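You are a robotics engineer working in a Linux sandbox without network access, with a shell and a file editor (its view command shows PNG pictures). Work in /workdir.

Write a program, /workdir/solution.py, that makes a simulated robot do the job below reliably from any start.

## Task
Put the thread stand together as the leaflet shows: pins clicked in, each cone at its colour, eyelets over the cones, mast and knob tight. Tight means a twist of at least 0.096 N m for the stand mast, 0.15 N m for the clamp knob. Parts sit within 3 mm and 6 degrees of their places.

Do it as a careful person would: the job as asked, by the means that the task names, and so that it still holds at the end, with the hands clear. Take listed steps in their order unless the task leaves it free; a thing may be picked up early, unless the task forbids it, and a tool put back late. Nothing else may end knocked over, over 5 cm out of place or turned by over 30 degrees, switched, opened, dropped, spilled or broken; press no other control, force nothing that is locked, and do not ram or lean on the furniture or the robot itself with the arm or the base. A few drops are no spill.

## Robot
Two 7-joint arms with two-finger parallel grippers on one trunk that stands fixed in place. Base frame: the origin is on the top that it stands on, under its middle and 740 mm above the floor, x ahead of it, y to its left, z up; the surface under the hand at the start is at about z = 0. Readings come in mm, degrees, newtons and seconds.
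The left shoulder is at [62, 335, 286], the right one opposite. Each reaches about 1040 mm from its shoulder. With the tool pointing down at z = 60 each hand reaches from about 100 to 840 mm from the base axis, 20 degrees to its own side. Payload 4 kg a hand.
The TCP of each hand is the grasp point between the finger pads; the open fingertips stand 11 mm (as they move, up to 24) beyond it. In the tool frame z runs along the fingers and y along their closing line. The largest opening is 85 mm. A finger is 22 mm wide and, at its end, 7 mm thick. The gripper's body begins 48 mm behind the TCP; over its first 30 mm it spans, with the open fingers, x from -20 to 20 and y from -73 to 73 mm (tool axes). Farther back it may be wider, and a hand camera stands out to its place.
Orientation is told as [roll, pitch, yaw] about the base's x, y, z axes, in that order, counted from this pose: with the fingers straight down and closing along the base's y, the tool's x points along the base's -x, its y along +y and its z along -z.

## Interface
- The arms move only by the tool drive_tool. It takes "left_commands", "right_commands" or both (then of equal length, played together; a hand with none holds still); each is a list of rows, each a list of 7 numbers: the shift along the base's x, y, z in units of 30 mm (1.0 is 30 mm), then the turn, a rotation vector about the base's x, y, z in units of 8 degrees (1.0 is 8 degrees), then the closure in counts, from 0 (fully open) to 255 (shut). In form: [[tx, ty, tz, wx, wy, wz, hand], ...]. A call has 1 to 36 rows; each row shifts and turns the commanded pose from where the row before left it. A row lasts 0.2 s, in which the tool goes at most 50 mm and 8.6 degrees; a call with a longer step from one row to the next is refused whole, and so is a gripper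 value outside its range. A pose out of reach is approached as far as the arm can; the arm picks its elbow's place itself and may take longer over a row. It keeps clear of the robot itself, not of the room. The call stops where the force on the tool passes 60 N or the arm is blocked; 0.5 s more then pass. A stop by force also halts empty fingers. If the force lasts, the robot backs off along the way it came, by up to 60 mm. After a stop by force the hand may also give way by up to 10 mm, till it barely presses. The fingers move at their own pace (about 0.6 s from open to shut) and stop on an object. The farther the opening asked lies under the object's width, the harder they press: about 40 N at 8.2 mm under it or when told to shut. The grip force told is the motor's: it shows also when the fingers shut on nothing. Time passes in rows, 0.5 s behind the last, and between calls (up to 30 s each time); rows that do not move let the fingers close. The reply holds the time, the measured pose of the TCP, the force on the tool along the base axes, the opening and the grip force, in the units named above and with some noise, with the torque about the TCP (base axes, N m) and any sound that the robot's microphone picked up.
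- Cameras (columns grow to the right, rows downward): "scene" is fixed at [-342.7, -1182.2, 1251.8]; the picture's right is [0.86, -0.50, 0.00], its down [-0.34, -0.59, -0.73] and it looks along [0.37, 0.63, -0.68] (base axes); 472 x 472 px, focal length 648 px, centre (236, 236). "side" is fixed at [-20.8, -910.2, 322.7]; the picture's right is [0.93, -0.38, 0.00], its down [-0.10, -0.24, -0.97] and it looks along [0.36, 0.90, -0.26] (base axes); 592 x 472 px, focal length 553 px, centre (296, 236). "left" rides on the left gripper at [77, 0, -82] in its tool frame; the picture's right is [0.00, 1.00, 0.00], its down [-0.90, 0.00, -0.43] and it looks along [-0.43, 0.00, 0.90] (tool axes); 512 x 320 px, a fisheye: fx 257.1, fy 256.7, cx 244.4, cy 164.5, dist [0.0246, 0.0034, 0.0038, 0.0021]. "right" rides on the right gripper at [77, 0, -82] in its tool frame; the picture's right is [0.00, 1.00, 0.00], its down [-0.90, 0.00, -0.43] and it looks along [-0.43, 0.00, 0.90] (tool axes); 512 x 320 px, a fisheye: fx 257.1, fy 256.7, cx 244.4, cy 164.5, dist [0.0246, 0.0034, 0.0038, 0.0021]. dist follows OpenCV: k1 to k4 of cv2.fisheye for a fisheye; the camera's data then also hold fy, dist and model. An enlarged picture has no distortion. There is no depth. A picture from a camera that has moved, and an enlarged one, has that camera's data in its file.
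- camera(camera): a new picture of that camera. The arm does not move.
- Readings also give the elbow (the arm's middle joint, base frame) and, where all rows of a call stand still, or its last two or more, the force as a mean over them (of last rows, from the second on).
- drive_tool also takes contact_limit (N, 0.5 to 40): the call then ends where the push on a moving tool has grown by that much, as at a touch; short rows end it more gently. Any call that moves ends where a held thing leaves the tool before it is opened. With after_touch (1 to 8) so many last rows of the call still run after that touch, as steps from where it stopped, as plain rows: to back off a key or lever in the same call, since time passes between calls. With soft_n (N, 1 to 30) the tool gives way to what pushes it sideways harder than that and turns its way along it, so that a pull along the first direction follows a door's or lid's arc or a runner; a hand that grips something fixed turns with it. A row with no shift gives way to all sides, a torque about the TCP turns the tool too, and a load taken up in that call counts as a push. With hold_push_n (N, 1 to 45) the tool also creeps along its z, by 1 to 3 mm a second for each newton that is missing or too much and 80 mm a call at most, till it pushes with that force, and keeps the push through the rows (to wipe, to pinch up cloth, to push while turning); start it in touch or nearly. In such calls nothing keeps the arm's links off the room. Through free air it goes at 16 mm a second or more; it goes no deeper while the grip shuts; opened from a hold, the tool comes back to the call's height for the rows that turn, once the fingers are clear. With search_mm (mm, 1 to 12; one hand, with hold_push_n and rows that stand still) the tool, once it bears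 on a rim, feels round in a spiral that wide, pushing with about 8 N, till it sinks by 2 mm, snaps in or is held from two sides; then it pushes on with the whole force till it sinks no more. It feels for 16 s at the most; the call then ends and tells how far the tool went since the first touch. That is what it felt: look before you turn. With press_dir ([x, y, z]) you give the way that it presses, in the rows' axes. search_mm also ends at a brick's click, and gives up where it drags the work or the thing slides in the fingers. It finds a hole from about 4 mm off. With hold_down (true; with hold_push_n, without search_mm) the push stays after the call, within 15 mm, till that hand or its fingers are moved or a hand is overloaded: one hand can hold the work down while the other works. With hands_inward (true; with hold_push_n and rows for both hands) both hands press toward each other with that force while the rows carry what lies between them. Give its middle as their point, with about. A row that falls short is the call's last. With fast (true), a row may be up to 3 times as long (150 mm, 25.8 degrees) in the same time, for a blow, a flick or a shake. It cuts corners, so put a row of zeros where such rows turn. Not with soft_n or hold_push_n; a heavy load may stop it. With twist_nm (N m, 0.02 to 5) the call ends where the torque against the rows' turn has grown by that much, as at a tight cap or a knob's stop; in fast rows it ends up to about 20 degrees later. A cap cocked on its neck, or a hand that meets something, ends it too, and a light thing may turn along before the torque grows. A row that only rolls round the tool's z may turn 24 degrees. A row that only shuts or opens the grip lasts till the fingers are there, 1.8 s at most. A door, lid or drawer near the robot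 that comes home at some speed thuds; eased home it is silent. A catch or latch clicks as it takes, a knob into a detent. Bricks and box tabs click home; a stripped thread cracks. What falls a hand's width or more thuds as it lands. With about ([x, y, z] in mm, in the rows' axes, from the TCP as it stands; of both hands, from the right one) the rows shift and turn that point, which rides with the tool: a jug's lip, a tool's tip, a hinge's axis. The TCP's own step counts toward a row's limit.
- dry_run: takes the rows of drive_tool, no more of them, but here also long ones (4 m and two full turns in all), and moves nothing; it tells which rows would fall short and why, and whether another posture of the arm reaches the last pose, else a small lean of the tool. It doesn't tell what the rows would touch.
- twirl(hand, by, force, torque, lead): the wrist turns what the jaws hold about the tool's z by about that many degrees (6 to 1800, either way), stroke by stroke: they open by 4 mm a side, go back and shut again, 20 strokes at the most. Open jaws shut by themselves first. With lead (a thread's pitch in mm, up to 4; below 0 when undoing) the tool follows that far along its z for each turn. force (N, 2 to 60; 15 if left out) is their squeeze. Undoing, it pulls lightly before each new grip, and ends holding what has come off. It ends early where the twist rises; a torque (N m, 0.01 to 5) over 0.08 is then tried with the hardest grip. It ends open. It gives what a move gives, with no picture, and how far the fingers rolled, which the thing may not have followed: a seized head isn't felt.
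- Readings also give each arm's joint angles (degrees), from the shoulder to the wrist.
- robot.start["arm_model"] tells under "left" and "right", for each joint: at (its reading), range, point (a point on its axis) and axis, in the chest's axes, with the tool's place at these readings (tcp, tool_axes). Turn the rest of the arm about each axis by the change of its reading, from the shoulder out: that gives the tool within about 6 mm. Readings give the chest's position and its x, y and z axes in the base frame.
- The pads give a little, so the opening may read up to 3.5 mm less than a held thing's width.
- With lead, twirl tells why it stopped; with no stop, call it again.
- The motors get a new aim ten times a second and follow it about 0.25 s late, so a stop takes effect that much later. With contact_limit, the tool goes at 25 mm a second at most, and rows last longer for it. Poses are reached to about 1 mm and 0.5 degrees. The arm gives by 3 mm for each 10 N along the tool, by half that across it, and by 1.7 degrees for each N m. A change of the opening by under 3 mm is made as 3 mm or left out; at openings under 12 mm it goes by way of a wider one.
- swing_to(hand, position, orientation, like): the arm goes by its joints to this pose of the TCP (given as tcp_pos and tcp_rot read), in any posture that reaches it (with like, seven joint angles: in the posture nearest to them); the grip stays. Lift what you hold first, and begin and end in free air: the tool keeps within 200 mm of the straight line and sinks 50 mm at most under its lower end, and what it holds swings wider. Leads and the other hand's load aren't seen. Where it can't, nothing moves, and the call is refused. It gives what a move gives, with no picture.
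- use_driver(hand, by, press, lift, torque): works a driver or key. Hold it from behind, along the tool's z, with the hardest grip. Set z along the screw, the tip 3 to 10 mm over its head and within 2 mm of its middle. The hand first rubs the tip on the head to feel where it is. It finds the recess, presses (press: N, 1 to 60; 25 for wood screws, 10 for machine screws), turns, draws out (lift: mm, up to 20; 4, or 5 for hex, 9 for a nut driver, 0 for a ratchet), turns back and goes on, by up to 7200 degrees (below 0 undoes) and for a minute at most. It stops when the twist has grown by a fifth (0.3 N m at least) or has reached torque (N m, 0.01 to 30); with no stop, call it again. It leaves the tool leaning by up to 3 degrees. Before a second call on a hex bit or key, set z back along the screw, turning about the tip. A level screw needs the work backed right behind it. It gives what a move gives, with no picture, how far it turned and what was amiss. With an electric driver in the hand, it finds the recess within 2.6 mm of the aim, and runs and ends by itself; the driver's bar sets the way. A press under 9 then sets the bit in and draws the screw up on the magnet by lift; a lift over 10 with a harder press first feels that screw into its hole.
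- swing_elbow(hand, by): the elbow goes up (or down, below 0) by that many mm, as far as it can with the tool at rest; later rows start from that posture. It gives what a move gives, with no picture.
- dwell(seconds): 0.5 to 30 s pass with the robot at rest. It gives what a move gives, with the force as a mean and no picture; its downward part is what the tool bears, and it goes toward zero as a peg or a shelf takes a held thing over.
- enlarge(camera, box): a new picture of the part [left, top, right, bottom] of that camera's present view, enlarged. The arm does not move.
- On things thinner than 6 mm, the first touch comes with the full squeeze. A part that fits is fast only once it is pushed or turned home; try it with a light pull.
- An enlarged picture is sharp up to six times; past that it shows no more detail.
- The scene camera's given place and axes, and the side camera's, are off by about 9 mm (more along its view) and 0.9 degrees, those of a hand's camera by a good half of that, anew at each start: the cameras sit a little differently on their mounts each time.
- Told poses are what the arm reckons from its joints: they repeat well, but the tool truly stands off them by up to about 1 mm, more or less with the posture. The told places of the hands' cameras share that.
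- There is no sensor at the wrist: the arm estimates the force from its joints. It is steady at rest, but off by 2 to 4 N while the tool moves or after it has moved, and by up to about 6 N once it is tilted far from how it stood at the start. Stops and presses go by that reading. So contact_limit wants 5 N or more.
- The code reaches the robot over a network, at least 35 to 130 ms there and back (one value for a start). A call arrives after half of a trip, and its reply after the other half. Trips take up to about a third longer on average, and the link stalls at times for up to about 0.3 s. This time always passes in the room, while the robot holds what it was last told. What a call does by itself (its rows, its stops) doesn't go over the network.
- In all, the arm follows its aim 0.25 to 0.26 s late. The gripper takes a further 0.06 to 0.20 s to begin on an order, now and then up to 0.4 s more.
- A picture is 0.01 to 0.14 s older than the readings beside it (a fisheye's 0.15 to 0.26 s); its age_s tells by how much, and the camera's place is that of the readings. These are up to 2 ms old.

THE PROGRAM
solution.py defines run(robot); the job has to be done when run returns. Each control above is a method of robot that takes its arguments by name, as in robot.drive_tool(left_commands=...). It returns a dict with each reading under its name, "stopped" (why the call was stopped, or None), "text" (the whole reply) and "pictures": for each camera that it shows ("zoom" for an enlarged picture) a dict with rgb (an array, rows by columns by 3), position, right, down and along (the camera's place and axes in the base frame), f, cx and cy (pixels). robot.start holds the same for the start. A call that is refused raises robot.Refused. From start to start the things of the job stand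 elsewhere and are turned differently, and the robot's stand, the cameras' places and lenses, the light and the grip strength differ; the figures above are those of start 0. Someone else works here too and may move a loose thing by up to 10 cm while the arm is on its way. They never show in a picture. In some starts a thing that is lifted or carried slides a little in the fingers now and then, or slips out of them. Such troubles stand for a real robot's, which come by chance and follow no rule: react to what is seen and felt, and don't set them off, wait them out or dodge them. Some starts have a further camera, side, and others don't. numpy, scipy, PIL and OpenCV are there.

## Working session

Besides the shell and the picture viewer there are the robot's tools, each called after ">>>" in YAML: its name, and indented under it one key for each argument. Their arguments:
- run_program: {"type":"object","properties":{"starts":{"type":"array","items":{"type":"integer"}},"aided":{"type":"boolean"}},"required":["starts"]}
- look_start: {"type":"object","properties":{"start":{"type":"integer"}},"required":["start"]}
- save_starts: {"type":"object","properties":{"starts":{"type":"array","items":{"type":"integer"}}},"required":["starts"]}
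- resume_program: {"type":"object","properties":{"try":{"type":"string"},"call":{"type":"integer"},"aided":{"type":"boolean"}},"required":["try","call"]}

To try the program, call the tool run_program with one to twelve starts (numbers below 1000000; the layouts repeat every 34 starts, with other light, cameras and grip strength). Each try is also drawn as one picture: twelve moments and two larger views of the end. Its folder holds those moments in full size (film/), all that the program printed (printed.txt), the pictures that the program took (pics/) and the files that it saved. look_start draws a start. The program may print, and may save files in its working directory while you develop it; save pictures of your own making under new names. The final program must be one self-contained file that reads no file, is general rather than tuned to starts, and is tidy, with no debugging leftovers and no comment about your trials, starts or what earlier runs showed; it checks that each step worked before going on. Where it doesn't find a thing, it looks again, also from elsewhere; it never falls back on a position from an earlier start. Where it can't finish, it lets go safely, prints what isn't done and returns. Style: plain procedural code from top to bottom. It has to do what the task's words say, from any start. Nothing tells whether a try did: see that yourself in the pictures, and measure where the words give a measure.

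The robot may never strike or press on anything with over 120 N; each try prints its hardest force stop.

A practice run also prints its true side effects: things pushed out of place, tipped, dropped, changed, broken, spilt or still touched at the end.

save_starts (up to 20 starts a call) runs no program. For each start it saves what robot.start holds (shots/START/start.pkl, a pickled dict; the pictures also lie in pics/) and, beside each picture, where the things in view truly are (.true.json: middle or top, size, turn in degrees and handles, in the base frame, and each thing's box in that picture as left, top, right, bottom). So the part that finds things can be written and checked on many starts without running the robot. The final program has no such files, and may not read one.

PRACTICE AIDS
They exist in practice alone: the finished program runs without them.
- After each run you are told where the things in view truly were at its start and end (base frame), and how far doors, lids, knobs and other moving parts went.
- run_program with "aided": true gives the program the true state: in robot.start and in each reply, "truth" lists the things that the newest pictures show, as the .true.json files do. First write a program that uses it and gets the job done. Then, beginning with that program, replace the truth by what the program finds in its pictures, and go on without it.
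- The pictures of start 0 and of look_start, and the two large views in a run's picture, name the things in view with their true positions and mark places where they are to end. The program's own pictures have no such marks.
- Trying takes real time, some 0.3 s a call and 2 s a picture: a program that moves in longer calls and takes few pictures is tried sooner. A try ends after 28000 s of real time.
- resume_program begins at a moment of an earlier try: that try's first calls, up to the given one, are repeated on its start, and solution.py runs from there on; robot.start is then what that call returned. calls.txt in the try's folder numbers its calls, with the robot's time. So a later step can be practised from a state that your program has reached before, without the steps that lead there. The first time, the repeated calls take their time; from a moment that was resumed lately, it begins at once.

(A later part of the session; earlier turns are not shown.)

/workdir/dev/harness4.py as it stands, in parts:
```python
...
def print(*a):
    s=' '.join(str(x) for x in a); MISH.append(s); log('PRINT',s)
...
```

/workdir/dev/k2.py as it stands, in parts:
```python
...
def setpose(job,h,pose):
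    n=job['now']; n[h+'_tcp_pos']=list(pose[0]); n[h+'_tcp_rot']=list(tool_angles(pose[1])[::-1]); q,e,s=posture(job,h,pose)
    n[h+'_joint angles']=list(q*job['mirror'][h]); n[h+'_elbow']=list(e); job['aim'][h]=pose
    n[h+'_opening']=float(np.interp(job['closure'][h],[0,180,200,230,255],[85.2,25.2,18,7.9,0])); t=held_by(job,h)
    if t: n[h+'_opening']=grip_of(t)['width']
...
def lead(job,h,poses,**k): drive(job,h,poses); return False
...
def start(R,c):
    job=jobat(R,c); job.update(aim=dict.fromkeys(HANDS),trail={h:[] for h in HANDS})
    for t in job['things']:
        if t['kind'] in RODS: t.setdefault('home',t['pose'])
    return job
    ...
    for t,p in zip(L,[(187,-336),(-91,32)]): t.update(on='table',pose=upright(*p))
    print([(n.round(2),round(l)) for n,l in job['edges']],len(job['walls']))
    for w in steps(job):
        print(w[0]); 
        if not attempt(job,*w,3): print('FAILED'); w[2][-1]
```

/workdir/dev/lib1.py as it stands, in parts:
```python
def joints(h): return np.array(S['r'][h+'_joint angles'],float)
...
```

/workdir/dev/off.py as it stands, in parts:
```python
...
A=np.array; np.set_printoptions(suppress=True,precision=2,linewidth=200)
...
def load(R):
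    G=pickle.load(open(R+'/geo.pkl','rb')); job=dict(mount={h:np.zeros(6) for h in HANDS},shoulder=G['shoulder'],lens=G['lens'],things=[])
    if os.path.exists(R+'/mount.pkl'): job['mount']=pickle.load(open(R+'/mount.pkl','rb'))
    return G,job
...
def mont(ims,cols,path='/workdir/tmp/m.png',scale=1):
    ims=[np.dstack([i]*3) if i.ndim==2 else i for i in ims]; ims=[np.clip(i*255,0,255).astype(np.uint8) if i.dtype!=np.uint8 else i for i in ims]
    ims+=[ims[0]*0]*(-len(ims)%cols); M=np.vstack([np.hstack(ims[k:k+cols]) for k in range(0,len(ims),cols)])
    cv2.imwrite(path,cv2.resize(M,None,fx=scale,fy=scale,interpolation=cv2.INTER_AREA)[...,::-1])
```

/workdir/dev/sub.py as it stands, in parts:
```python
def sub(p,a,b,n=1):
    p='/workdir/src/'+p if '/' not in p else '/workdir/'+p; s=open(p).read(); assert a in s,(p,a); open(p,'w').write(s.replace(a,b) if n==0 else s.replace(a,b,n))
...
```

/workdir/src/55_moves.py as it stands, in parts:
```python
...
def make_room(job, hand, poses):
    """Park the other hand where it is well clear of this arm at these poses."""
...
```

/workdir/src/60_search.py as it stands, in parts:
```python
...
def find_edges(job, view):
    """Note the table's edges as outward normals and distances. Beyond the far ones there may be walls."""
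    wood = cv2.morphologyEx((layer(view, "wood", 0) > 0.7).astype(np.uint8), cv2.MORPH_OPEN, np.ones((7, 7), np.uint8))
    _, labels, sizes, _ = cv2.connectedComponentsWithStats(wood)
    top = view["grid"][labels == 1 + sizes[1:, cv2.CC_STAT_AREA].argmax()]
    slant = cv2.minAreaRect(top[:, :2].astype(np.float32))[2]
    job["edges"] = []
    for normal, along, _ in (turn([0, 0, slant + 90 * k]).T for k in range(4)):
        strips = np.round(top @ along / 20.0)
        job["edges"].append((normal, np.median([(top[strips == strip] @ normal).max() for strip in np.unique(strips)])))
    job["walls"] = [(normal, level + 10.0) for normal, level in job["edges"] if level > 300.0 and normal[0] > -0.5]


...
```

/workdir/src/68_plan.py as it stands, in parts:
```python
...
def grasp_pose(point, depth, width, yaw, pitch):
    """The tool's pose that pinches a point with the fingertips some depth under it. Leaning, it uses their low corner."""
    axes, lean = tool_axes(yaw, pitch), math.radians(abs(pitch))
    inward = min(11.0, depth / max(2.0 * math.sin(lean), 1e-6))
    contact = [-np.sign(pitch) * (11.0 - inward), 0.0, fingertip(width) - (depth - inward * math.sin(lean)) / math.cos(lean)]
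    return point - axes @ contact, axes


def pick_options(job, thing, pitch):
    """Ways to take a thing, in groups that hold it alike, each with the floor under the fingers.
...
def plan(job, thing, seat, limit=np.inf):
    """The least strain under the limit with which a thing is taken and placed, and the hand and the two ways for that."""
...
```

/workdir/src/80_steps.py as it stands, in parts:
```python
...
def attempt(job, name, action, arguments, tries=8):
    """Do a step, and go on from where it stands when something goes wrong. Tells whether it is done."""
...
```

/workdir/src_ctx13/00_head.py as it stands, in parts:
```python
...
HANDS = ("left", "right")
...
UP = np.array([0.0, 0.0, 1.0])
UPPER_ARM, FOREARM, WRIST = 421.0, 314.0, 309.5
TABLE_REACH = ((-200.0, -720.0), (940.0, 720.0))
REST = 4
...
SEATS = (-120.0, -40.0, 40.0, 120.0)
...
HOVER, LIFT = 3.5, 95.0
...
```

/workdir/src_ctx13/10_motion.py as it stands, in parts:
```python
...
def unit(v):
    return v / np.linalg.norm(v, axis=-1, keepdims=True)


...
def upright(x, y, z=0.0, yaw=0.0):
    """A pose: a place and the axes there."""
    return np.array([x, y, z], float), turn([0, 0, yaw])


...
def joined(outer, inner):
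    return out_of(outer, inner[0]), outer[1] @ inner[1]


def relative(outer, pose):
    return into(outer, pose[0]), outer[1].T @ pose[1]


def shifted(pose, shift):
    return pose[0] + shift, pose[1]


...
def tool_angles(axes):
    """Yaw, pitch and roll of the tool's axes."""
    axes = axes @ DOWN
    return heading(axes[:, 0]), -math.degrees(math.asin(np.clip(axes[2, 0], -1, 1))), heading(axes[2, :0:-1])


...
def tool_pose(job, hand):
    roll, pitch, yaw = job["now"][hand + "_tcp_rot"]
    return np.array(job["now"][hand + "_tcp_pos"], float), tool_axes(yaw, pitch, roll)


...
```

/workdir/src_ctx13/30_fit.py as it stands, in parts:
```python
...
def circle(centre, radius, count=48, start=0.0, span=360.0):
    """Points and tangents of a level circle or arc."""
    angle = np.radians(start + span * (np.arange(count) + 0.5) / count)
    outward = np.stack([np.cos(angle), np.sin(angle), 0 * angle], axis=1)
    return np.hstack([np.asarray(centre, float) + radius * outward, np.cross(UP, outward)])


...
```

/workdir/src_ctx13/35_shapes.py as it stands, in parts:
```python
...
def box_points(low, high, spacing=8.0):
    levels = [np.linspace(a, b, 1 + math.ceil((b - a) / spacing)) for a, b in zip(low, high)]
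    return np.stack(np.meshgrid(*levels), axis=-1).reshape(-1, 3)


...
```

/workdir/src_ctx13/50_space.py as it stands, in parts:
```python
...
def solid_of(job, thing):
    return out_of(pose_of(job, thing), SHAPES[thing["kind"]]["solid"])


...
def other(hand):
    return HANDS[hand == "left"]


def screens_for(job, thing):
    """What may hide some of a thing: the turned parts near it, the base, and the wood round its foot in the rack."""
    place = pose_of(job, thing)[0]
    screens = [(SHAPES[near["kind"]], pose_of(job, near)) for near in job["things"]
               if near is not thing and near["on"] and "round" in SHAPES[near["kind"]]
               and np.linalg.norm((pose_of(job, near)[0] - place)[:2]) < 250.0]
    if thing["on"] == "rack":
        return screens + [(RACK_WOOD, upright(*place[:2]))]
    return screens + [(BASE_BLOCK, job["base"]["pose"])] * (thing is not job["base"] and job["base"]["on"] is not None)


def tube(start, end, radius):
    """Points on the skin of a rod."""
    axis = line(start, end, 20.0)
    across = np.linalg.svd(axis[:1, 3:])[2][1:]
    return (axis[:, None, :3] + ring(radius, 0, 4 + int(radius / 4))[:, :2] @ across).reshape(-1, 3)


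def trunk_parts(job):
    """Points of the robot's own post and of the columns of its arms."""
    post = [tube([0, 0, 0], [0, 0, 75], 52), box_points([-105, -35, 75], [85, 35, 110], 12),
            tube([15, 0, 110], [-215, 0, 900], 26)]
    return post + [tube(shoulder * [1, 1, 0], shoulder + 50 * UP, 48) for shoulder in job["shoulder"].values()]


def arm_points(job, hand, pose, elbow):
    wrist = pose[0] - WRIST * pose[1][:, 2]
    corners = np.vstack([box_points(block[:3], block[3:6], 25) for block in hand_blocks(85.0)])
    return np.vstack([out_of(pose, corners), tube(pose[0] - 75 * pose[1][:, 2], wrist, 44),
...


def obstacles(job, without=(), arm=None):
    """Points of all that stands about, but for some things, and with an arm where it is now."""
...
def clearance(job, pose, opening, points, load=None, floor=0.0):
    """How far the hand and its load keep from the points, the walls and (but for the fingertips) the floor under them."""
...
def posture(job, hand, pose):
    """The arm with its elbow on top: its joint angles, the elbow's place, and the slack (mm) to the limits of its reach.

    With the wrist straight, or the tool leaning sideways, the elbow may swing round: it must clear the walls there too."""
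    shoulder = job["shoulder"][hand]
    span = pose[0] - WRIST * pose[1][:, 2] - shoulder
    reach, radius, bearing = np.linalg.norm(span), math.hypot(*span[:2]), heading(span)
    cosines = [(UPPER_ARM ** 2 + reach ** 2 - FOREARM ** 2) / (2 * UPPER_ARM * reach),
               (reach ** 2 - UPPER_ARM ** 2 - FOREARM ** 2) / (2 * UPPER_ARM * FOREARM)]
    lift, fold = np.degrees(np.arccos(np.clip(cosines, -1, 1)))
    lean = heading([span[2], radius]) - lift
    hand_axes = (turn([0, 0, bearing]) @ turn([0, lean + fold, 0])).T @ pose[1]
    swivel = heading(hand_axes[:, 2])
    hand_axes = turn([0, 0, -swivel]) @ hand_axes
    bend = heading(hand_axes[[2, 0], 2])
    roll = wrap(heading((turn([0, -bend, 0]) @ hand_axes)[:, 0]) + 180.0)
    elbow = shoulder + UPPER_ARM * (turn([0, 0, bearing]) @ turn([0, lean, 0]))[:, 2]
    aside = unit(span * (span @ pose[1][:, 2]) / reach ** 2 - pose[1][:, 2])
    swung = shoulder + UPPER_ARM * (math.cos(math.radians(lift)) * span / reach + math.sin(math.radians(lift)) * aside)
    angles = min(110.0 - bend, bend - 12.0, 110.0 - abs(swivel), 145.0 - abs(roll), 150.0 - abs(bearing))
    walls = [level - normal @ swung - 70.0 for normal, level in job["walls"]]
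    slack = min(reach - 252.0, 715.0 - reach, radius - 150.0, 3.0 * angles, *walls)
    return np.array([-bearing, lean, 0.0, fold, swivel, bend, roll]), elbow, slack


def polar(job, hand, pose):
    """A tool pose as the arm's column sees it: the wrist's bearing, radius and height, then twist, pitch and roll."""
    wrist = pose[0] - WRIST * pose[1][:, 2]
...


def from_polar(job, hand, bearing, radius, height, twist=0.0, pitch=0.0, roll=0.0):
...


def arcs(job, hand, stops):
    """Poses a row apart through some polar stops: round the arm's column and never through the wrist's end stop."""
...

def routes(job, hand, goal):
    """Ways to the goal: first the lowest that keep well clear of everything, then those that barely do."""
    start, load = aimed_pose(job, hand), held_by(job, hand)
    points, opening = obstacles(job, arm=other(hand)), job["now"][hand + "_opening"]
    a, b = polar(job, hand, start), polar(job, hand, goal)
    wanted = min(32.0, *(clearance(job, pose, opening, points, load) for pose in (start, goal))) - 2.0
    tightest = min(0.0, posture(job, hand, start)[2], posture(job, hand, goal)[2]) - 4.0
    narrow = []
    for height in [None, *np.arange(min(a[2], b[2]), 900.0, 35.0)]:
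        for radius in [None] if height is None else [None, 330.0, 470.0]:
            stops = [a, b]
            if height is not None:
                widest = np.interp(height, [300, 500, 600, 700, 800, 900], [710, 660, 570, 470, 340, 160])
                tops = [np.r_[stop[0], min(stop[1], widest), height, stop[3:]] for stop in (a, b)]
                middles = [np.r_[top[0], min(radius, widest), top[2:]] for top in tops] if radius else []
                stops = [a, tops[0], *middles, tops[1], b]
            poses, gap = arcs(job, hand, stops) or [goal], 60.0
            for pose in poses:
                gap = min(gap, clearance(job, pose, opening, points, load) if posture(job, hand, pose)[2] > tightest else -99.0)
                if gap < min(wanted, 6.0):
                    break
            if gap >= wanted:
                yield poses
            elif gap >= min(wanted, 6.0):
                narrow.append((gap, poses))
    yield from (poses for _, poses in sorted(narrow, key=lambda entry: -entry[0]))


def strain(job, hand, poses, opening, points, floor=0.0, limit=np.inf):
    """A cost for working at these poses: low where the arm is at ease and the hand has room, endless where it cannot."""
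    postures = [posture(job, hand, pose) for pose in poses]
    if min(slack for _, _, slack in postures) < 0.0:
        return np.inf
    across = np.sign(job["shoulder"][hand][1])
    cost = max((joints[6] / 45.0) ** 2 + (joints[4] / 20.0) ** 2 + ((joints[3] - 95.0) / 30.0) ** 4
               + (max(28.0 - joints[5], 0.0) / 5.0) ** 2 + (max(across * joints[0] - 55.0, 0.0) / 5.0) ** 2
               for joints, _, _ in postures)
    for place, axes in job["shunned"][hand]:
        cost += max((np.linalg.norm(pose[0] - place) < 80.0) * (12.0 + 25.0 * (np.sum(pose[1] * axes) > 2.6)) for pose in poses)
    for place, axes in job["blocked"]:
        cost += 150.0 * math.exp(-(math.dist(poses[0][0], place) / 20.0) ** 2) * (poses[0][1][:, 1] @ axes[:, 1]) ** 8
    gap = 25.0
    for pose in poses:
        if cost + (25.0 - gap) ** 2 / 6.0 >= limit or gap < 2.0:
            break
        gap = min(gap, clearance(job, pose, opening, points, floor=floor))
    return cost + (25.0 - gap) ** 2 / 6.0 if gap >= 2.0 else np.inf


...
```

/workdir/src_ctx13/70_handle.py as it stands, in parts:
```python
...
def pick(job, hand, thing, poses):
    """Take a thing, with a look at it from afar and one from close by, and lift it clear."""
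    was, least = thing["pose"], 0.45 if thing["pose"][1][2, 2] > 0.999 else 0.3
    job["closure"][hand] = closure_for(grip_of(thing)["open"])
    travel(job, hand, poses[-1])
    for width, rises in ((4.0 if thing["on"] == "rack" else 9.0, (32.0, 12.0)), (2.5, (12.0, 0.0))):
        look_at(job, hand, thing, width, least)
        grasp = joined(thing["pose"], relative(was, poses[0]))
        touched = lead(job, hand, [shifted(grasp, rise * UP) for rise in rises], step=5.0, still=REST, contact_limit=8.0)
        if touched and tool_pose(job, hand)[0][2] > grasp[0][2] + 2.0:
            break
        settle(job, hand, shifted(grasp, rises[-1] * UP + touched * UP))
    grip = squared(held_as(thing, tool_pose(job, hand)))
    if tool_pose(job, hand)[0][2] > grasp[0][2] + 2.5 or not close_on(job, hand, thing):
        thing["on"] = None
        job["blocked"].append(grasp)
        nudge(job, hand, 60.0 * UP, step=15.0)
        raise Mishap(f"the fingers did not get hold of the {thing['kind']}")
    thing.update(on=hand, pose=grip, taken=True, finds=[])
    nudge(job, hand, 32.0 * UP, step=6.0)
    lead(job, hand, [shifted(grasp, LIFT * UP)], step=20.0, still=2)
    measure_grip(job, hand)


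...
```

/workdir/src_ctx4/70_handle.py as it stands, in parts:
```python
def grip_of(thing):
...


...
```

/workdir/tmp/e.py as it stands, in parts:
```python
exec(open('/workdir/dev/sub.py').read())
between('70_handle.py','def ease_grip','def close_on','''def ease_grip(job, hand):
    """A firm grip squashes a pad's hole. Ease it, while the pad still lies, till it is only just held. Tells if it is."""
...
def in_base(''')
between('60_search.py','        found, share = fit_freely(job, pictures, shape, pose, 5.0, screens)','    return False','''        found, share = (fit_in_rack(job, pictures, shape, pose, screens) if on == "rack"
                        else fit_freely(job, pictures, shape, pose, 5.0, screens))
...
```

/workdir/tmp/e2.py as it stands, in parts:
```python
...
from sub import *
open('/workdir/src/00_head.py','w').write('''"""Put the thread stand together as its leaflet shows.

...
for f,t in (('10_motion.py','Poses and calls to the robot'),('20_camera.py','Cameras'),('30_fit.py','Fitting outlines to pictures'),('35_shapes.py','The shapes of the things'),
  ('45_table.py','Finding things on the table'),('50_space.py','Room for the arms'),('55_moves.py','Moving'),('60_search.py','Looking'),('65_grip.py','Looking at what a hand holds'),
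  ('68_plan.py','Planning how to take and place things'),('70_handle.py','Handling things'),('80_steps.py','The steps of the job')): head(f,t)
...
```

```bash
cd /workdir && cat src/30_fit.py | sed -n '1,110p'; sed -n '50,100p' src/35_shapes.py
```

```text
# Fitting outlines to pictures

def circle(centre, radius, count=48, start=0.0, span=360.0):
    """Points and tangents of a level circle or arc."""
    angle = np.radians(start + span * (np.arange(count) + 0.5) / count)
    outward = np.stack([np.cos(angle), np.sin(angle), 0 * angle], axis=1)
    return np.hstack([np.asarray(centre, float) + radius * outward, np.cross(UP, outward)])


def line(start, end, spacing):
    start, end = np.array(start, float), np.array(end, float)
    count = max(1, round(np.linalg.norm(end - start) / spacing))
    points = start + (end - start) * (np.arange(count)[:, None] + 0.5) / count
    return np.hstack([points, np.tile(unit(end - start), (count, 1))])


def hidden_by_part(profile, points, eye, margin):
    """Which points (in the part's frame) lie behind a turned part as seen from the eye."""
    radii, heights = np.array(profile, float).T
    levels = np.linspace(heights[0] + 0.2, heights[-1] - 0.2, 50)
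    rays = eye - points
    share = (levels - points[:, 2:]) / np.where(np.abs(rays[:, 2:]) < 1e-6, 1e-6, rays[:, 2:])
    aside = np.linalg.norm(points[:, None, :2] + share[..., None] * rays[:, None, :2], axis=2)
    return ((share > 0) & (share < 1) & (aside < np.interp(levels, heights, radii) + margin)).any(axis=1)


def hidden_by_box(low, high, points, eye):
    rays = np.where(np.abs(eye - points) < 1e-6, 1e-6, eye - points)
    a, b = (np.array(low) - points) / rays, (np.array(high) - points) / rays
    return np.maximum(np.minimum(a, b).max(axis=1), 0.0) < np.minimum(np.maximum(a, b).min(axis=1), 1.0)


def fingertip(opening):
    """How far the fingertips stand beyond the TCP at an opening."""
    return math.sqrt(57.5 ** 2 - (opening / 2.0 - 5.5) ** 2) - 33.0


def gripper_boxes(opening):
    """The fingers, their links and the body as boxes in the tool's frame."""
    half, tip = min(opening, 85.0) / 2.0, fingertip(min(opening, 85.0))
    fingers = [([-11, half, tip - 40], [11, half + 13.5, tip]), ([-19, half + 2, -66], [19, half + 34, tip - 40]),
               ([-19, 20, -92], [19, 66 + half / 4.5, -62])]
    fingers = [box for low, high in fingers for box in ((low, high), ([low[0], -high[1], low[2]], [high[0], -low[1], high[2]]))]
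    return np.array(fingers + [([-20, -42, -100], [20, 42, -48])], float)


def hidden_by_fingers(picture, points, eye):
    points, eye = into(picture["tool"], points), into(picture["tool"], eye)
    return np.any([hidden_by_box(low - [1.5, 0.8, 1.5], high + [1.5, 0.8, 1.5], points, eye)
                   for low, high in gripper_boxes(picture["opening"])], axis=0)


def turned_outline(shape, eye):
    """Edges that a turned part shows to an eye, both in the part's frame: its silhouette and its rings."""
    profile = np.array([(0.0, shape["profile"][0][1]), *shape["profile"], (0.0, shape["profile"][-1][1])], float)
    pieces = np.diff(profile, axis=0)
    normals = unit(np.stack([pieces[:, 1], -pieces[:, 0]], axis=1))
    limit = (normals[:, 0] * profile[:-1, 0] + normals[:, 1] * (profile[:-1, 1] - eye[2]))
    lean = normals[:, 0] * math.hypot(eye[0], eye[1])
    edges = [circle([0, 0, z], r) for r, z in shape["rings"]]
    for k in range(1, len(pieces)):
        if tuple(profile[k]) not in shape["rings"]:
            rim = circle([0, 0, profile[k, 1]], profile[k, 0], 64)
            toward = np.cos(np.arctan2(rim[:, 1], rim[:, 0]) - math.atan2(eye[1], eye[0]))
            edges.append(rim[(lean[k - 1] * toward > limit[k - 1]) != (lean[k] * toward > limit[k])])
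        if abs(limit[k]) < abs(lean[k]):
            for side in (-1, 1):
                outward = turn([0, 0, heading(eye) + side * math.degrees(math.acos(limit[k] / lean[k]))])[:, 0]
                edges.append(line(*[r * outward + z * UP for r, z in profile[k:k + 2]], 2.0))
    edges = np.vstack(edges)
    return edges[~hidden_by_part(shape["profile"], edges[:, :3], eye, -0.25)]


def visible_edges(picture, camera, shape, pose, screens):
    """The shape's edges (in its own frame) that show in the picture; screens are other things that may hide them."""
    edges = shape["edges"] if "edges" in shape else turned_outline(shape, into(pose, camera["place"]))
    for kind, foot in shape.get("bears", ()):
        edges = np.vstack([edges, turned_outline(SHAPES[kind], into(pose, camera["place"]) - foot)[::2] + [*foot, 0, 0, 0]])
    points = out_of(pose, edges[:, :3])
    pixels = project(camera, points)
    keep = (pixels > 6).all(axis=1) & (pixels < np.array(picture["rgb"].shape[1::-1]) - 7).all(axis=1)
    keep &= ~hidden_by_fingers(picture, points, camera["place"])
    for screen, where in screens:
        behind, eye = into(where, points), into(where, camera["place"])
        keep &= ~(hidden_by_box(*screen["box"], behind, eye) if "box" in screen
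                  else hidden_by_part(screen["profile"], behind, eye, 1.5))
    return edges[keep]


def edge_pixels(camera, edges, pose):
    pixels = project(camera, out_of(pose, edges[:, :3]))
    along = unit(project(camera, out_of(pose, edges[:, :3] + 0.1 * edges[:, 3:])) - pixels + 1e-9)
    return pixels, along[:, ::-1] * [1, -1]


def sample(image, pixels):
    flat = pixels.reshape(-1, pixels.shape[-2], 2).astype(np.float32)
    values = [cv2.remap(image, flat[k:k + 30000], None, cv2.INTER_LINEAR, borderMode=cv2.BORDER_REPLICATE)
              for k in range(0, len(flat), 30000)]
    return np.concatenate(values).reshape(pixels.shape[:-1] + image.shape[2:])


def slopes(picture, blur):
    """Slopes of brightness and two colour differences along the picture's axes, relative to the brightness."""
    blur, known = round(2.0 * blur) / 2.0, picture.setdefault("slopes", {})
    if blur not in known:
        if len(known) > 1:
            known.clear()


def boxy_part(edges, boxes, patches):
    return {"edges": edges, "patches": patches, "tilts": (0,), "solid": np.vstack([box_points(*box) for box in boxes]),
            "blocks": np.array([[*low, *high, 0.0] for low, high in boxes])}


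def leaning(points):
    """Points on the leaflet's easel, given as if it stood upright."""
    return points + 0.6 * points[:, 2:] * [0, 1, 0]


def thread_cone(colour):
    profile = [(27, 0), (27.3, 8), (20.4, 92), (12.4, 98.5), (11.8, 108)]
    patches = [(colour, ring(14, 20)), (colour, ring(12, 50)), (colour, ring(8, 80)), ("wood", ring(38, 0))]
    return turned_part(profile, [(11.8, 108), (7.4, 108)], patches, (0, 95, 80))


def steel_rod(profile, rings, head, tilts):
    """A polished rod. Standing on the table it mirrors the wood, so that only its head shows its own colour."""
    shaft = line([0, 0, 4], [0, 0, 0.93 * profile[-1][1]], profile[-1][1] / 14)[:, :3]
    return dict(turned_part(profile, rings, head + [("wood", ring(16, 0))], tilts), fallen=[("grey", shaft), ("dark", shaft)])


SHAPES = {
    "base": boxy_part(base_edges(), [([-165, -44, 12], [165, 72, 20]), ([-4, 52, 20], [4, 60, 34])],
                      [("white", box_points([-150, -20, 20], [150, 60, 20], 40)),
                       ("wood", frame_edges([[-177, -56, 0], [177, -56, 0], [177, 84, 0], [-177, 84, 0]], 25)[:, :3]),
                       ("coloured", np.vstack([box_points([x - 8, -38, 20], [x + 8, -38, 20]) for x in SEATS]))]),
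    "leaflet": {"edges": frame_edges([[-219, 2, 3], [219, 2, 3], [219, 153, 255], [-219, 153, 255]], 8),
                "solid": np.vstack([leaning(box_points([-219, 0, 0], [219, 0, 255], 10)),
                                    box_points([-215, 20, 4], [215, 200, 4], 15),
                                    box_points([-130, 170, 0], [130, 170, 240], 20)]),
                "patches": [("grey", leaning(box_points([-205, 0, 15], [205, 0, 15], 30))),
                            ("grey", leaning(box_points([-205, 0, 80], [205, 0, 240], 85))),
                            ("wood", box_points([-205, -12, 0], [205, -12, 0], 30)),
                            ("wood", box_points([-232, 0, 0], [-232, 60, 0], 20)),
                            ("wood", box_points([232, 0, 0], [232, 60, 0], 20))]},
    "rack": boxy_part(frame_edges([[-25, -20, 30], [225, -20, 30], [225, 20, 30], [-25, 20, 30]], 4),
                      [([-25, -20, 0], [225, 20, 30]), ([-50, -12, 0], [250, 12, 5])],
                      [("rack", box_points([-15, -11, 30], [215, 11, 30], 22)),
                       ("wood", box_points([-15, -32, 0], [215, 32, 0], 64)),
                       ("dark", np.array([[RACK_MAST, 0, 184]])), ("grey", np.array([[-37, 0, 0], [237, 0, 0]]))]),
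    "bar": boxy_part(bar_edges(), [([-130, -48, 0], [130, -38, 10]), ([-7, -38, 0], [7, -13, 10]), ([-13, -13, 0], [13, 13, 10]),
                                   *(([x - 8, -64, 0], [x + 8, -48, 8]) for x in SEATS)],
                     [("dark", box_points([-120, -43, 9], [120, -43, 9], 20)), ("dark", box_points([0, -30, 9], [0, 6, 9])),
                      ("wood", np.array([[x, y, 0] for x in (-90, -70, -22, 22, 70, 90) for y in (-58, -27)]))]),
    "pad": turned_part([(28, 0), (29, 1), (29, 8), (28, 9)], [(4.5, 9), (29, 8)],
                       [("dark", ring(12, 9)), ("dark", ring(23, 9)), ("wood", ring(37, 0))], (0, 20, 38, 75)),
    "knob": turned_part([(12.8, 0), (12.8, 16.5)], [(3.2, 0)], [("dark", ring(7, 9)), ("wood", ring(21, 0))], (0, 90, 180)),
    "insert": turned_part([(17, 0), (17, 12), (12.5, 40), (9, 44)], [(4.5, 44)],
```

```bash
cd /workdir && cat > tmp/a.py <<'E'
exec(open('/workdir/dev/off.py').read())
ims=[]
for s,k in ((5,'scene'),(5,'side'),(0,'scene'),(0,'side'),(1,'scene'),(9,'side')):
    d=pickle.load(open(f'/workdir/shots/{s}/start.pkl','rb')); p=d['pictures'][k]; R=A([p['right'],p['down'],p['along']])
    def pr(x): c=(A(x,float)-p['position'])@R.T; return c[...,:2]/c[...,2:]*p['f']+[p['cx'],p['cy']]
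    c=pr([-20,0,60]); h=p['f']*170/np.linalg.norm(p['position']); z=200/h
    im=cv2.warpAffine(p['rgb'],A([[z,0,200-z*c[0]],[0,z,200-z*c[1]]]),(400,400),flags=cv2.INTER_CUBIC); im=np.clip(im*1.6,0,255).astype(np.uint8)
    for q in itertools.product((-105,85),(-35,35),(75,110)): cv2.circle(im,tuple(((pr(q)-c)*z+200).astype(int).tolist()),3,(255,0,0),-1)
    ims.append(im)
mont(ims,3)
E
python3 tmp/a.py
```

```text
(no output)
```

View /workdir/tmp/m.png

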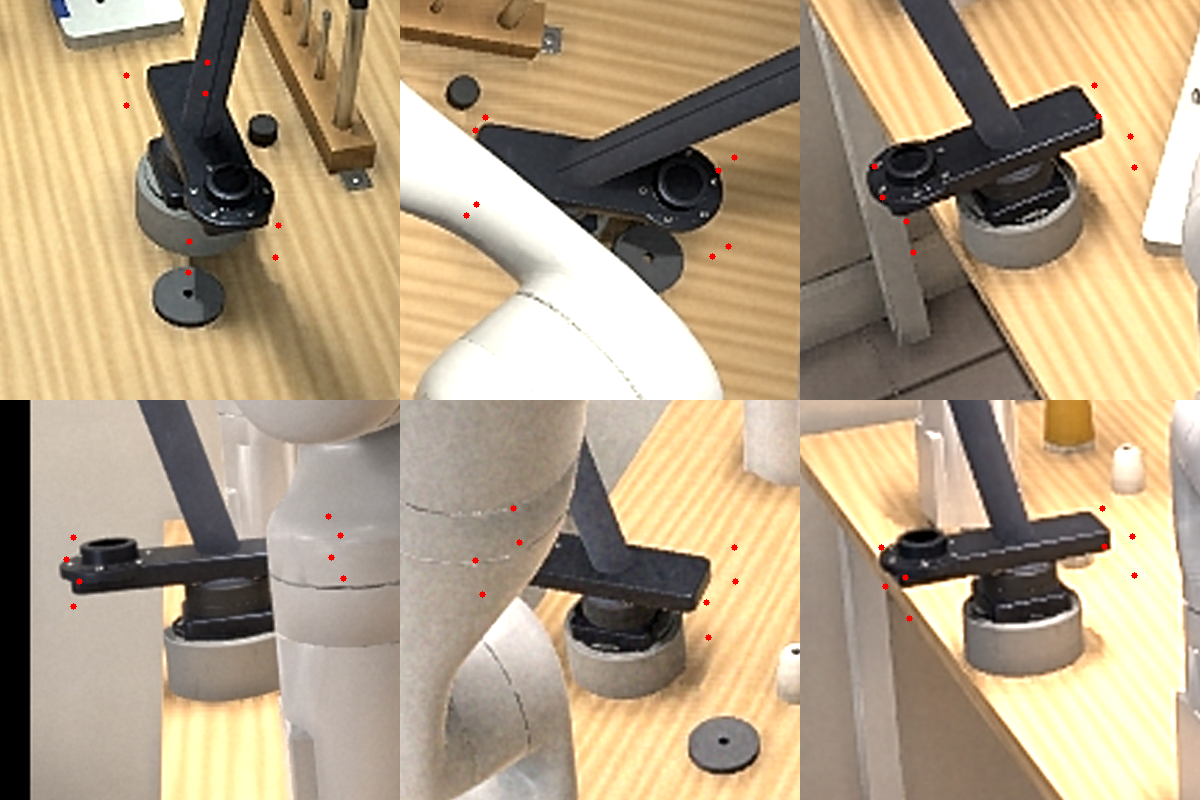

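```bash
cd /workdir && python3 - <<'E'
import sys; sys.path.insert(0,'dev')
from sub import sub
sub('50_space.py','''    post = [tube([0, 0, 0], [0, 0, 75], 52), box_points([-105, -35, 75], [85, 35, 110], 12),
            tube([15, 0, 110], [-215, 0, 900], 26)]''','''    post = [tube([0, 0, 0], [0, 0, 75], 52), box_points(*POST_PLATE["box"], 12), tube(*POLE, 26)]''')
sub('00_head.py','''TABLE_REACH = ''','''POST_PLATE, POLE = {"box": ([-108, -30, 82], [78, 30, 112])}, np.array([[15.0, 0.0, 110.0], [-215.0, 0.0, 900.0]])
TABLE_REACH = ''')
sub('50_space.py','''    angles = min(110.0 - bend, bend - 12.0, 110.0 - abs(swivel), 145.0 - abs(roll), 150.0 - abs(bearing))
    walls = [level - normal @ swung - 70.0 for normal, level in job["walls"]]
    slack = min(reach - 252.0, 715.0 - reach, radius - 150.0, 3.0 * angles, *walls)
''','''    angles = min(110.0 - bend, bend - 12.0, 110.0 - abs(swivel), 145.0 - abs(roll), 160.0 - abs(bearing))
    walls = [level - normal @ swung - 70.0 for normal, level in job["walls"]]
    forearm = np.linspace(elbow, shoulder + span, 6) - POLE[0]
    pole = np.linalg.norm(np.cross(forearm, unit(POLE[1] - POLE[0])), axis=1).min() - 80.0 if abs(bearing) > 80.0 else np.inf
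    slack = min(reach - 252.0, 715.0 - reach, radius - 150.0, 3.0 * angles, pole, *walls)
''')
sub('50_space.py','''(max(across * joints[0] - 55.0, 0.0) / 5.0) ** 2''','''(np.clip(across * joints[0] - 55.0, 0.0, 38.0) / 5.0) ** 2''')
sub('50_space.py','''def routes(job, hand, goal):
    """Ways to the goal: first the lowest that keep well clear of everything, then those that barely do."""
''','''def detours(a, b):
    """Lists of polar stops between two: straight, ever higher and drawn in or out, and last with the wrist untwisted."""
    radii = [None, 330.0, 470.0] + [200.0] * (max(abs(a[0]), abs(b[0])) > 100.0)
    yield [a, b]
    for twist, height, radius in itertools.product((1.0, 0.0), np.arange(min(a[2], b[2]), 900.0, 35.0), radii):
        widest = np.interp(height, [300, 500, 600, 700, 800, 900], [710, 660, 570, 470, 340, 160])
        tops = [np.r_[stop[0], min(stop[1], widest), height, twist * stop[3], stop[4:]] for stop in (a, b)]
        middles = [np.r_[top[0], min(radius, widest), top[2:]] for top in tops] if radius else []
        yield [a, tops[0], *middles, tops[1], b]


def routes(job, hand, goal):
    """Ways to the goal: first the lowest that keep well clear of everything, then those that barely do."""
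''')
s=open('src/50_space.py').read()
i=s.index("    a, b = polar(job, hand, start), polar(job, hand, goal)\n"); j=s.index("    yield from (poses for _, poses in sorted(narrow")
s=s[:i]+'''    wanted = min(32.0, *(clearance(job, pose, opening, points, load) for pose in (start, goal))) - 2.0
    tightest = min(0.0, posture(job, hand, start)[2], posture(job, hand, goal)[2]) - 4.0
    narrow = []
    for stops in detours(polar(job, hand, start), polar(job, hand, goal)):
        poses, gap = arcs(job, hand, stops) or [goal], 60.0
        for pose in poses:
            gap = min(gap, clearance(job, pose, opening, points, load) if posture(job, hand, pose)[2] > tightest else -99.0)
            if gap < min(wanted, 6.0):
                break
        if gap >= wanted:
            yield poses
        elif gap >= min(wanted, 6.0):
            narrow.append((gap, poses))
'''+s[j:]
open('src/50_space.py','w').write(s)
sub('50_space.py','''    """What may hide some of a thing: the turned parts near it, the base, and the wood round its foot in the rack."""''','''    """What may hide some of a thing: the turned parts near it, the post, the base, and the wood round it in the rack."""''')
sub('50_space.py','''    if thing["on"] == "rack":
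        return screens + [(RACK''','''    screens += [(POST_PLATE, upright(0, 0))] * (math.hypot(*place[:2]) < 200.0)
    if thing["on"] == "rack":
        return screens + [(RACK''')
sub('60_search.py','''    """Note the table's edges as outward normals and distances. Beyond the far ones there may be walls."""''','''    """Note the table's edges as outward normals and distances.

    There may be walls beyond the far ones, but for the side that the leaflet is read from."""''')
sub('60_search.py','''    job["walls"] = [(normal, level + 10.0) for normal, level in job["edges"] if level > 300.0 and normal[0] > -0.5]''','''    fronts = [[-1.0, 0.0, 0.0]] + [-thing["pose"][1][:, 1] for thing in job["things"] if thing["kind"] == "leaflet" and thing["on"]]
    job["walls"] = [(normal, level + 10.0) for normal, level in job["edges"] if level > 300.0 and max(fronts @ normal) < 0.8]''')
sub('70_handle.py','''    lead(job, hand, [shifted(grasp, LIFT * UP)], step=20.0, still=2)
''','''    ways_out = [joined(grasp, relative(poses[0], pose)) for pose in (poses[1], poses[-1])]
    overhung = clearance(job, ways_out[0], grip_of(thing)["width"], np.vstack(trunk_parts(job)), thing) < 2.0
    lead(job, hand, [ways_out[overhung]], step=20.0, still=2)
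''')
s=open('dev/k2.py').read()
s=s.replace("    print([(n.round(2)","    job['walls']=[w for w in job['walls'] if w[0][1]<.5]\n    print([(n.round(2)").replace("attempt(job,*w,3)","attempt(job,*w,6)")
open('dev/k2.py','w').write(s)
E
time python3 dev/k2.py | tail -n +10
```

```text
Traceback (most recent call last):
  File "/workdir/dev/k2.py", line 40, in <module>
    if not attempt(job,*w,6): print('FAILED'); w[2][-1]
           ~~~~~~~^^^^^^^^^^
  File "/workdir/src/80_steps.py", line 292, in attempt
    action(job, *arguments)
    ~~~~~~^^^^^^^^^^^^^^^^^
  File "/workdir/src/80_steps.py", line 102, in click_pin
    hand, pin = fetch(job, "pin", seat)
                ~~~~~^^^^^^^^^^^^^^^^^^
  File "/workdir/src/80_steps.py", line 72, in fetch
    thing = take_part(job, kind, seat)
  File "/workdir/src/80_steps.py", line 64, in take_part
    take_up(job, hand, thing, picking, placing)
    ~~~~~~~^^^^^^^^^^^^^^^^^^^^^^^^^^^^^^^^^^^^
  File "/workdir/src/80_steps.py", line 23, in take_up
    make_room(job, hand, picking + placing)
    ~~~~~~~~~^^^^^^^^^^^^^^^^^^^^^^^^^^^^^^
  File "/workdir/src/55_moves.py", line 114, in make_room
    travel(job, idle, next(pose for pose, crowd in zip(parks, crowding) if crowd < 1.05 * min(crowding) + 0.3))
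    ~~~~~~^^^^^^^^^^^^^^^^^^^^^^^^^^^^^^^^^^^^^^^^^^^^^^^^^^^^^^^^^^^^^^^^^^^^^^^^^^^^^^^^^^^^^^^^^^^^^^^^^^^^^
  File "/workdir/src/55_moves.py", line 67, in travel
    poses = next((poses for poses in itertools.islice(routes(job, hand, goal), 8) if within_reach(job, hand, poses)), None)
  File "/workdir/src/55_moves.py", line 67, in <genexpr>
    poses = next((poses for poses in itertools.islice(routes(job, hand, goal), 8) if within_reach(job, hand, poses)), None)
                                     ~~~~~~~~~~~~~~~~^^^^^^^^^^^^^^^^^^^^^^^^^^^^
  File "/workdir/src/50_space.py", line 182, in routes
    for stops in detours(polar(job, hand, start), polar(job, hand, goal)):
                 ~~~~~~~^^^^^^^^^^^^^^^^^^^^^^^^^^^^^^^^^^^^^^^^^^^^^^^^^
  File "/workdir/src/50_space.py", line 166, in detours
    radii = [None, 330.0, 470.0] + [200.0] * (max(abs(a[0]), abs(b[0])) > 100.0)
                                   ~~~~~~~~^~~~~~~~~~~~~~~~~~~~~~~~~~~~~~~~~~~~~
TypeError: can't multiply sequence by non-int of type 'numpy.bool'

real	0m0.820s
user	0m0.895s
sys	0m0.102s
```

```bash
cd /workdir && python3 - <<'E'
import sys; sys.path.insert(0,'dev')
from sub import sub
sub('50_space.py','''[None, 330.0, 470.0] + [200.0] * (max(abs(a[0]), abs(b[0])) > 100.0)''','''(None, 330.0, 470.0) if max(abs(a[0]), abs(b[0])) < 100.0 else (None, 330.0, 200.0)''')
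sub('70_handle.py','''    ways_out = [joined(grasp, relative(poses[0], pose)) for pose in (poses[1], poses[-1])]
    overhung = clearance(job, ways_out[0], grip_of(thing)["width"], np.vstack(trunk_parts(job)), thing) < 2.0
    lead(job, hand, [ways_out[overhung]], step=20.0, still=2)
''','''    overhung = clearance(job, shifted(grasp, LIFT * UP), grip_of(thing)["width"], np.vstack(trunk_parts(job)), thing) < 2.0
    lead(job, hand, [joined(grasp, relative(poses[0], poses[-1 if overhung else 1]))], step=20.0, still=2)
''')
E
time python3 dev/k2.py | tail -n +10
```

```text
the pad at the red mark
  pick pad right [250. 149.   0.] [-105.   -0.] [-68.  47.   0.  92.   0.  41.  -7.] slack 87
the pad at the green mark
  pick pad right [159. 246.   0.] [180.  -0.] [-80.  54.   0.  75.   0.  51.  80.] slack 116
the pad at the yellow mark
  pick pad left [ 187. -336.    0.] [60. -0.] [79. 67.  0. 45.  0. 68. 41.] slack 35
the pad at the yellow mark: the left hand has no clear way
  pick pad left [ 187. -336.    0.] [60. -0.] [79. 67.  0. 45.  0. 68. 41.] slack 35
the pad at the yellow mark: the left hand has no clear way
  pick pad left [ 187. -336.    0.] [60. -0.] [79. 67.  0. 45.  0. 68. 41.] slack 35
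the pad at the yellow mark: the left hand has no clear way
  pick pad left [ 187. -336.    0.] [60. -0.] [79. 67.  0. 45.  0. 68. 41.] slack 35
the pad at the yellow mark: the left hand has no clear way
  pick pad left [ 187. -336.    0.] [60. -0.] [79. 67.  0. 45.  0. 68. 41.] slack 35
the pad at the yellow mark: the left hand has no clear way
  pick pad left [-91.  32.   0.] [-60. -35.] [150.  43.   0. 138.  92.  35.  -2.] slack 28
the pad at the blue mark
  pick pad left [ 187. -336.    0.] [60. -0.] [79. 67.  0. 45.  0. 68. 41.] slack 35
the pad at the blue mark: the left hand has no clear way
  pick pad left [ 187. -336.    0.] [60. -0.] [79. 67.  0. 45.  0. 68. 41.] slack 35
the pad at the blue mark: the left hand has no clear way
  pick pad left [ 187. -336.    0.] [60. -0.] [79. 67.  0. 45.  0. 68. 41.] slack 35
the pad at the blue mark: the left hand has no clear way
  pick pad left [ 187. -336.    0.] [60. -0.] [79. 67.  0. 45.  0. 68. 41.] slack 35
the pad at the blue mark: the left hand has no clear way
  pick pad left [ 187. -336.    0.] [60. -0.] [79. 67.  0. 45.  0. 68. 41.] slack 35
the pad at the blue mark: the left hand has no clear way
  pick pad left [ 187. -336.    0.] [60. -0.] [79. 67.  0. 45.  0. 68. 41.] slack 35
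the pad at the blue mark: the left hand has no clear way
FAILED
the insert at the red mark
  pick insert left [473. 184.   0.] [150.  -0.] [ 19.  40.   0. 108.   0.  32.  11.] slack 59
the insert at the green mark
  pick insert left [501. 120.   0.] [120.  -0.] [26. 44.  0. 98.  0. 38. 34.] slack 78
the insert at the yellow mark
  pick insert left [722. 221.   0.] [165.  -0.] [ 9. 65.  0. 48.  0. 67.  6.] slack 42
the insert at the blue mark
  pick insert left [758.  12.   0.] [150.  15.] [24. 68.  0. 43. -2. 54.  7.] slack 31
the red cone
  pick red cone right [838. -96.   0.] [-165.   25.] [-17.  65.   0.  44.  -1.  45.   3.] slack 33
the green cone
  pick green cone right [ 633. -133.    0.] [-165.   -0.] [-19.  53.   0.  68.   0.  60.   4.] slack 102
the yellow cone
  pick yellow cone left [652.  14.   0.] [150.  -0.] [28. 62.  0. 46.  0. 72.  2.] slack 36
the blue cone
  pick blue cone right [720. -97.   0.] [-165.   10.] [-20.  58.   0.  56.  -1.  56.   5.] slack 64
the mast
  pick mast left [  45. -145.    6.] [90. -0.] [92. 29.  0. 91.  0. 60. -2.] slack 82
the guide bar
  pick bar left [ 450. -141.    0.] [90. -0.] [49. 55.  0. 73.  0. 52. 41.] slack 120
the knob
  pick knob left [ 71. -83.   0.] [135.  -0.] [ 88.  39.   0. 113.   0.  28. -43.] slack 49
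the knob: the right hand has no clear way
real	0m45.833s
user	0m45.684s
sys	0m0.306s
```

```bash
cd /workdir && cat > tmp/a.py <<'E'
exec(open('/workdir/dev/k2.py').read().split("if __name__=='__main__':\n    job=start")[0])
job=start('037_start107',87); L=[t for t in job['things'] if t['on'] is None]
job['walls']=[w for w in job['walls'] if w[0][1]<.5]
for t,p in zip(L,[(187,-336),(-91,32)]): t.update(on='table',pose=upright(*p))
for t,x in zip([t for t in job['things'] if t['kind']=='pin'],SEATS): t.update(on='stand',pose=upright(x,0,5))
for h in HANDS: setpose(job,h,from_polar(job,h,0,290,780))
t=L[0]; leaf=solid_of(job,job['things'][1]); trunk=np.vstack(trunk_parts(job)); far=A([[0,0,9999.]])
for h in HANDS:
 arm=arm_points(job,other(h),tool_pose(job,other(h)),A(job['now'][other(h)+'_elbow'])); W=job['walls']; J=dict(job,walls=[])
 for pitch in (-40,-30,-20,-10,0,10,20,30,40):
  for floor,g in pick_options(job,t,pitch):
    for p in g:
        c=[round(min(clearance(j,q,74,P,floor=-99) for q in p)) for j,P in ((J,leaf),(J,trunk),(J,arm),(job,far))]
        s=min(posture(job,h,q)[2] for q in p)
        if min(c)>-1 and sorted(c)[0]>0 and s>-40: print(h,pitch,round(tool_angles(p[0][1])[0]),'leaf,trunk,arm,wall',c,'slack',round(s),posture(job,h,p[0])[0].round())
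E
python3 tmp/a.py | head -60
```

```text
left 0 45 leaf,trunk,arm,wall [4, 1, 8, 30] slack 21 [79. 67.  0. 45.  0. 68. 56.]
left 0 60 leaf,trunk,arm,wall [7, 8, 15, 25] slack 21 [79. 67.  0. 45.  0. 68. 41.]
left 0 75 leaf,trunk,arm,wall [6, 6, 15, 18] slack 21 [79. 67.  0. 45.  0. 68. 26.]
left 0 90 leaf,trunk,arm,wall [5, 6, 15, 19] slack 21 [79. 67.  0. 45.  0. 68. 11.]
```

```bash
cd /workdir && cat > tmp/a.py <<'E'
exec(open('/workdir/dev/k2.py').read().split("if __name__=='__main__':\n    job=start")[0])
job=start('037_start107',87); L=[t for t in job['things'] if t['on'] is None]
job['walls']=[w for w in job['walls'] if w[0][1]<.5]
for t,p in zip(L,[(187,-336),(-91,32)]): t.update(on='table',pose=upright(*p))
for t,x in zip([t for t in job['things'] if t['kind']=='pin'],SEATS): t.update(on='stand',pose=upright(x,0,5))
for h in HANDS: setpose(job,h,from_polar(job,h,0,290,780))
t=L[0]; c,h,p,q=plan(job,t,A([40,0,20.])); make_room(job,h,p+q); pts=obstacles(job,arm=other(h)); R=[]
print(polar(job,'right',tool_pose(job,'right')),clearance(job,p[-1],85,pts))
leaf=solid_of(job,job['things'][1]); trunk=np.vstack(trunk_parts(job)); arm=arm_points(job,other(h),tool_pose(job,other(h)),A(job['now'][other(h)+'_elbow']))
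for st in detours(polar(job,h,tool_pose(job,h)),polar(job,h,p[-1])):
    P=arcs(job,h,st); G=[clearance(job,x,85,pts) for x in P]; S=min(posture(job,h,x)[2] for x in P); x=P[np.argmin(G)]
    R.append((round(min(G),1),round(S),st[1].round(),polar(job,h,x).round(),[round(clearance(job,x,85,Q)) for Q in (leaf,trunk,arm)]))
for r in sorted(R,key=lambda r:-r[0])[:12]: print(r)
E
python3 tmp/a.py | head -60
```

```text
[  0. 290. 780.   0.  -0.   0.] 7.803901575824522
(0.0, 21, array([-79., 678., 435., -41.,  -0.,   0.]), array([-62., 593., 511., -32.,  -0.,   0.]), [50, 60, 0])
(0.0, 21, array([  0., 290., 435.,   0.,  -0.,   0.]), array([-64., 601., 435., -33.,  -0.,   0.]), [0, 60, 1])
(0.0, 21, array([  0., 290., 435.,   0.,  -0.,   0.]), array([-79., 607., 435., -41.,  -0.,   0.]), [0, 0, 8])
(0.0, 21, array([  0., 290., 435.,   0.,  -0.,   0.]), array([-79., 607., 435., -41.,  -0.,   0.]), [0, 0, 8])
(0.0, 21, array([  0., 290., 470.,   0.,  -0.,   0.]), array([-63., 592., 470., -33.,  -0.,   0.]), [24, 60, 0])
(0.0, 21, array([  0., 290., 470.,   0.,  -0.,   0.]), array([-79., 592., 470., -41.,  -0.,   0.]), [5, 0, 0])
(0.0, 21, array([  0., 290., 470.,   0.,  -0.,   0.]), array([-79., 602., 470., -41.,  -0.,   0.]), [1, 0, 0])
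(0.0, 21, array([  0., 290., 505.,   0.,  -0.,   0.]), array([-63., 582., 505., -33.,  -0.,   0.]), [49, 60, 0])
(0.0, 21, array([  0., 290., 505.,   0.,  -0.,   0.]), array([-79., 619., 505., -41.,  -0.,   0.]), [0, 9, 0])
(0.0, 21, array([  0., 290., 505.,   0.,  -0.,   0.]), array([-79., 581., 505., -41.,  -0.,   0.]), [23, 0, 0])
(0.0, 21, array([  0., 290., 540.,   0.,  -0.,   0.]), array([-79., 624., 540., -41.,  -0.,   0.]), [6, 16, 0])
(0.0, 21, array([  0., 290., 540.,   0.,  -0.,   0.]), array([-79., 624., 540., -41.,  -0.,   0.]), [6, 16, 0])
```

```bash
cd /workdir && cat > tmp/a.py <<'E'
exec(open('/workdir/dev/k2.py').read().split("if __name__=='__main__':\n    job=start")[0])
job=start('037_start107',87); L=[t for t in job['things'] if t['on'] is None]
job['walls']=[w for w in job['walls'] if w[0][1]<.5]
for t,p in zip(L,[(187,-336),(-91,32)]): t.update(on='table',pose=upright(*p))
for t,x in zip([t for t in job['things'] if t['kind']=='pin'],SEATS): t.update(on='stand',pose=upright(x,0,5))
t=L[0]; leaf=solid_of(job,job['things'][1]); trunk=np.vstack(trunk_parts(job)); far=A([[0,0,9999.]]); rest=obstacles(job,[t,job['things'][1]]); J=dict(job,walls=[]); R=[]
for h in HANDS:
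 for pitch in range(-65,66,5):
    for yaw in range(0,360,5):
        g=grasp_pose(A([187,-336,6.5]),5,43,yaw,pitch); p=[g,shifted(g,32*UP),shifted(g,32*UP-70*g[1][:,2])]
        s=min(posture(job,h,q)[2] for q in p)
        if s<-70: continue
        c=[round(min(clearance(j,q,74,P,floor=f) for q in p)) for j,P,f in ((J,leaf,-99),(J,rest,-99),(job,far,0))]
        if min(c)>0: R.append((min(c),h,pitch,yaw,'leaf,rest,wall',c,'slack',round(s),posture(job,h,p[0])[0].round(),'lift',round(clearance(job,shifted(g,95*UP),74,leaf))))
for r in [r for r in R if r[1]=='right'][:40]: print(*r[1:])
print(len(R))
for r in sorted([r for r in R if r[1]=='left'],key=lambda r:-r[0])[:14]: print(*r[1:])
E
python3 tmp/a.py
```

```text
23
left 0 55 leaf,rest,wall [7, 14, 27] slack 21 [79. 67.  0. 45.  0. 68. 46.] lift 7
left 0 60 leaf,rest,wall [7, 8, 25] slack 21 [79. 67.  0. 45.  0. 68. 41.] lift 7
left 0 50 leaf,rest,wall [6, 7, 28] slack 21 [79. 67.  0. 45.  0. 68. 51.] lift 5
left 0 70 leaf,rest,wall [7, 6, 20] slack 21 [79. 67.  0. 45.  0. 68. 31.] lift 7
left 0 75 leaf,rest,wall [6, 6, 18] slack 21 [79. 67.  0. 45.  0. 68. 26.] lift 7
left 0 65 leaf,rest,wall [7, 5, 22] slack 21 [79. 67.  0. 45.  0. 68. 36.] lift 7
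left 0 85 leaf,rest,wall [7, 5, 18] slack 21 [79. 67.  0. 45.  0. 68. 16.] lift 7
left 0 90 leaf,rest,wall [5, 6, 19] slack 21 [79. 67.  0. 45.  0. 68. 11.] lift 6
left 0 80 leaf,rest,wall [6, 4, 18] slack 21 [79. 67.  0. 45.  0. 68. 21.] lift 7
left -5 60 leaf,rest,wall [9, 3, 8] slack -5 [81. 71.  0. 35.  3. 78. 38.] lift 13
left -5 65 leaf,rest,wall [9, 3, 6] slack -7 [81. 72.  0. 34.  3. 78. 34.] lift 12
left -5 75 leaf,rest,wall [8, 2, 2] slack -10 [80. 72.  0. 33.  2. 79. 24.] lift 8
left 0 265 leaf,rest,wall [2, 5, 49] slack -58 [  79.   67.    0.   45.    0.   68. -164.] lift 6
left 5 75 leaf,rest,wall [2, 7, 27] slack 51 [78. 63.  0. 55. -3. 58. 28.] lift 5
```

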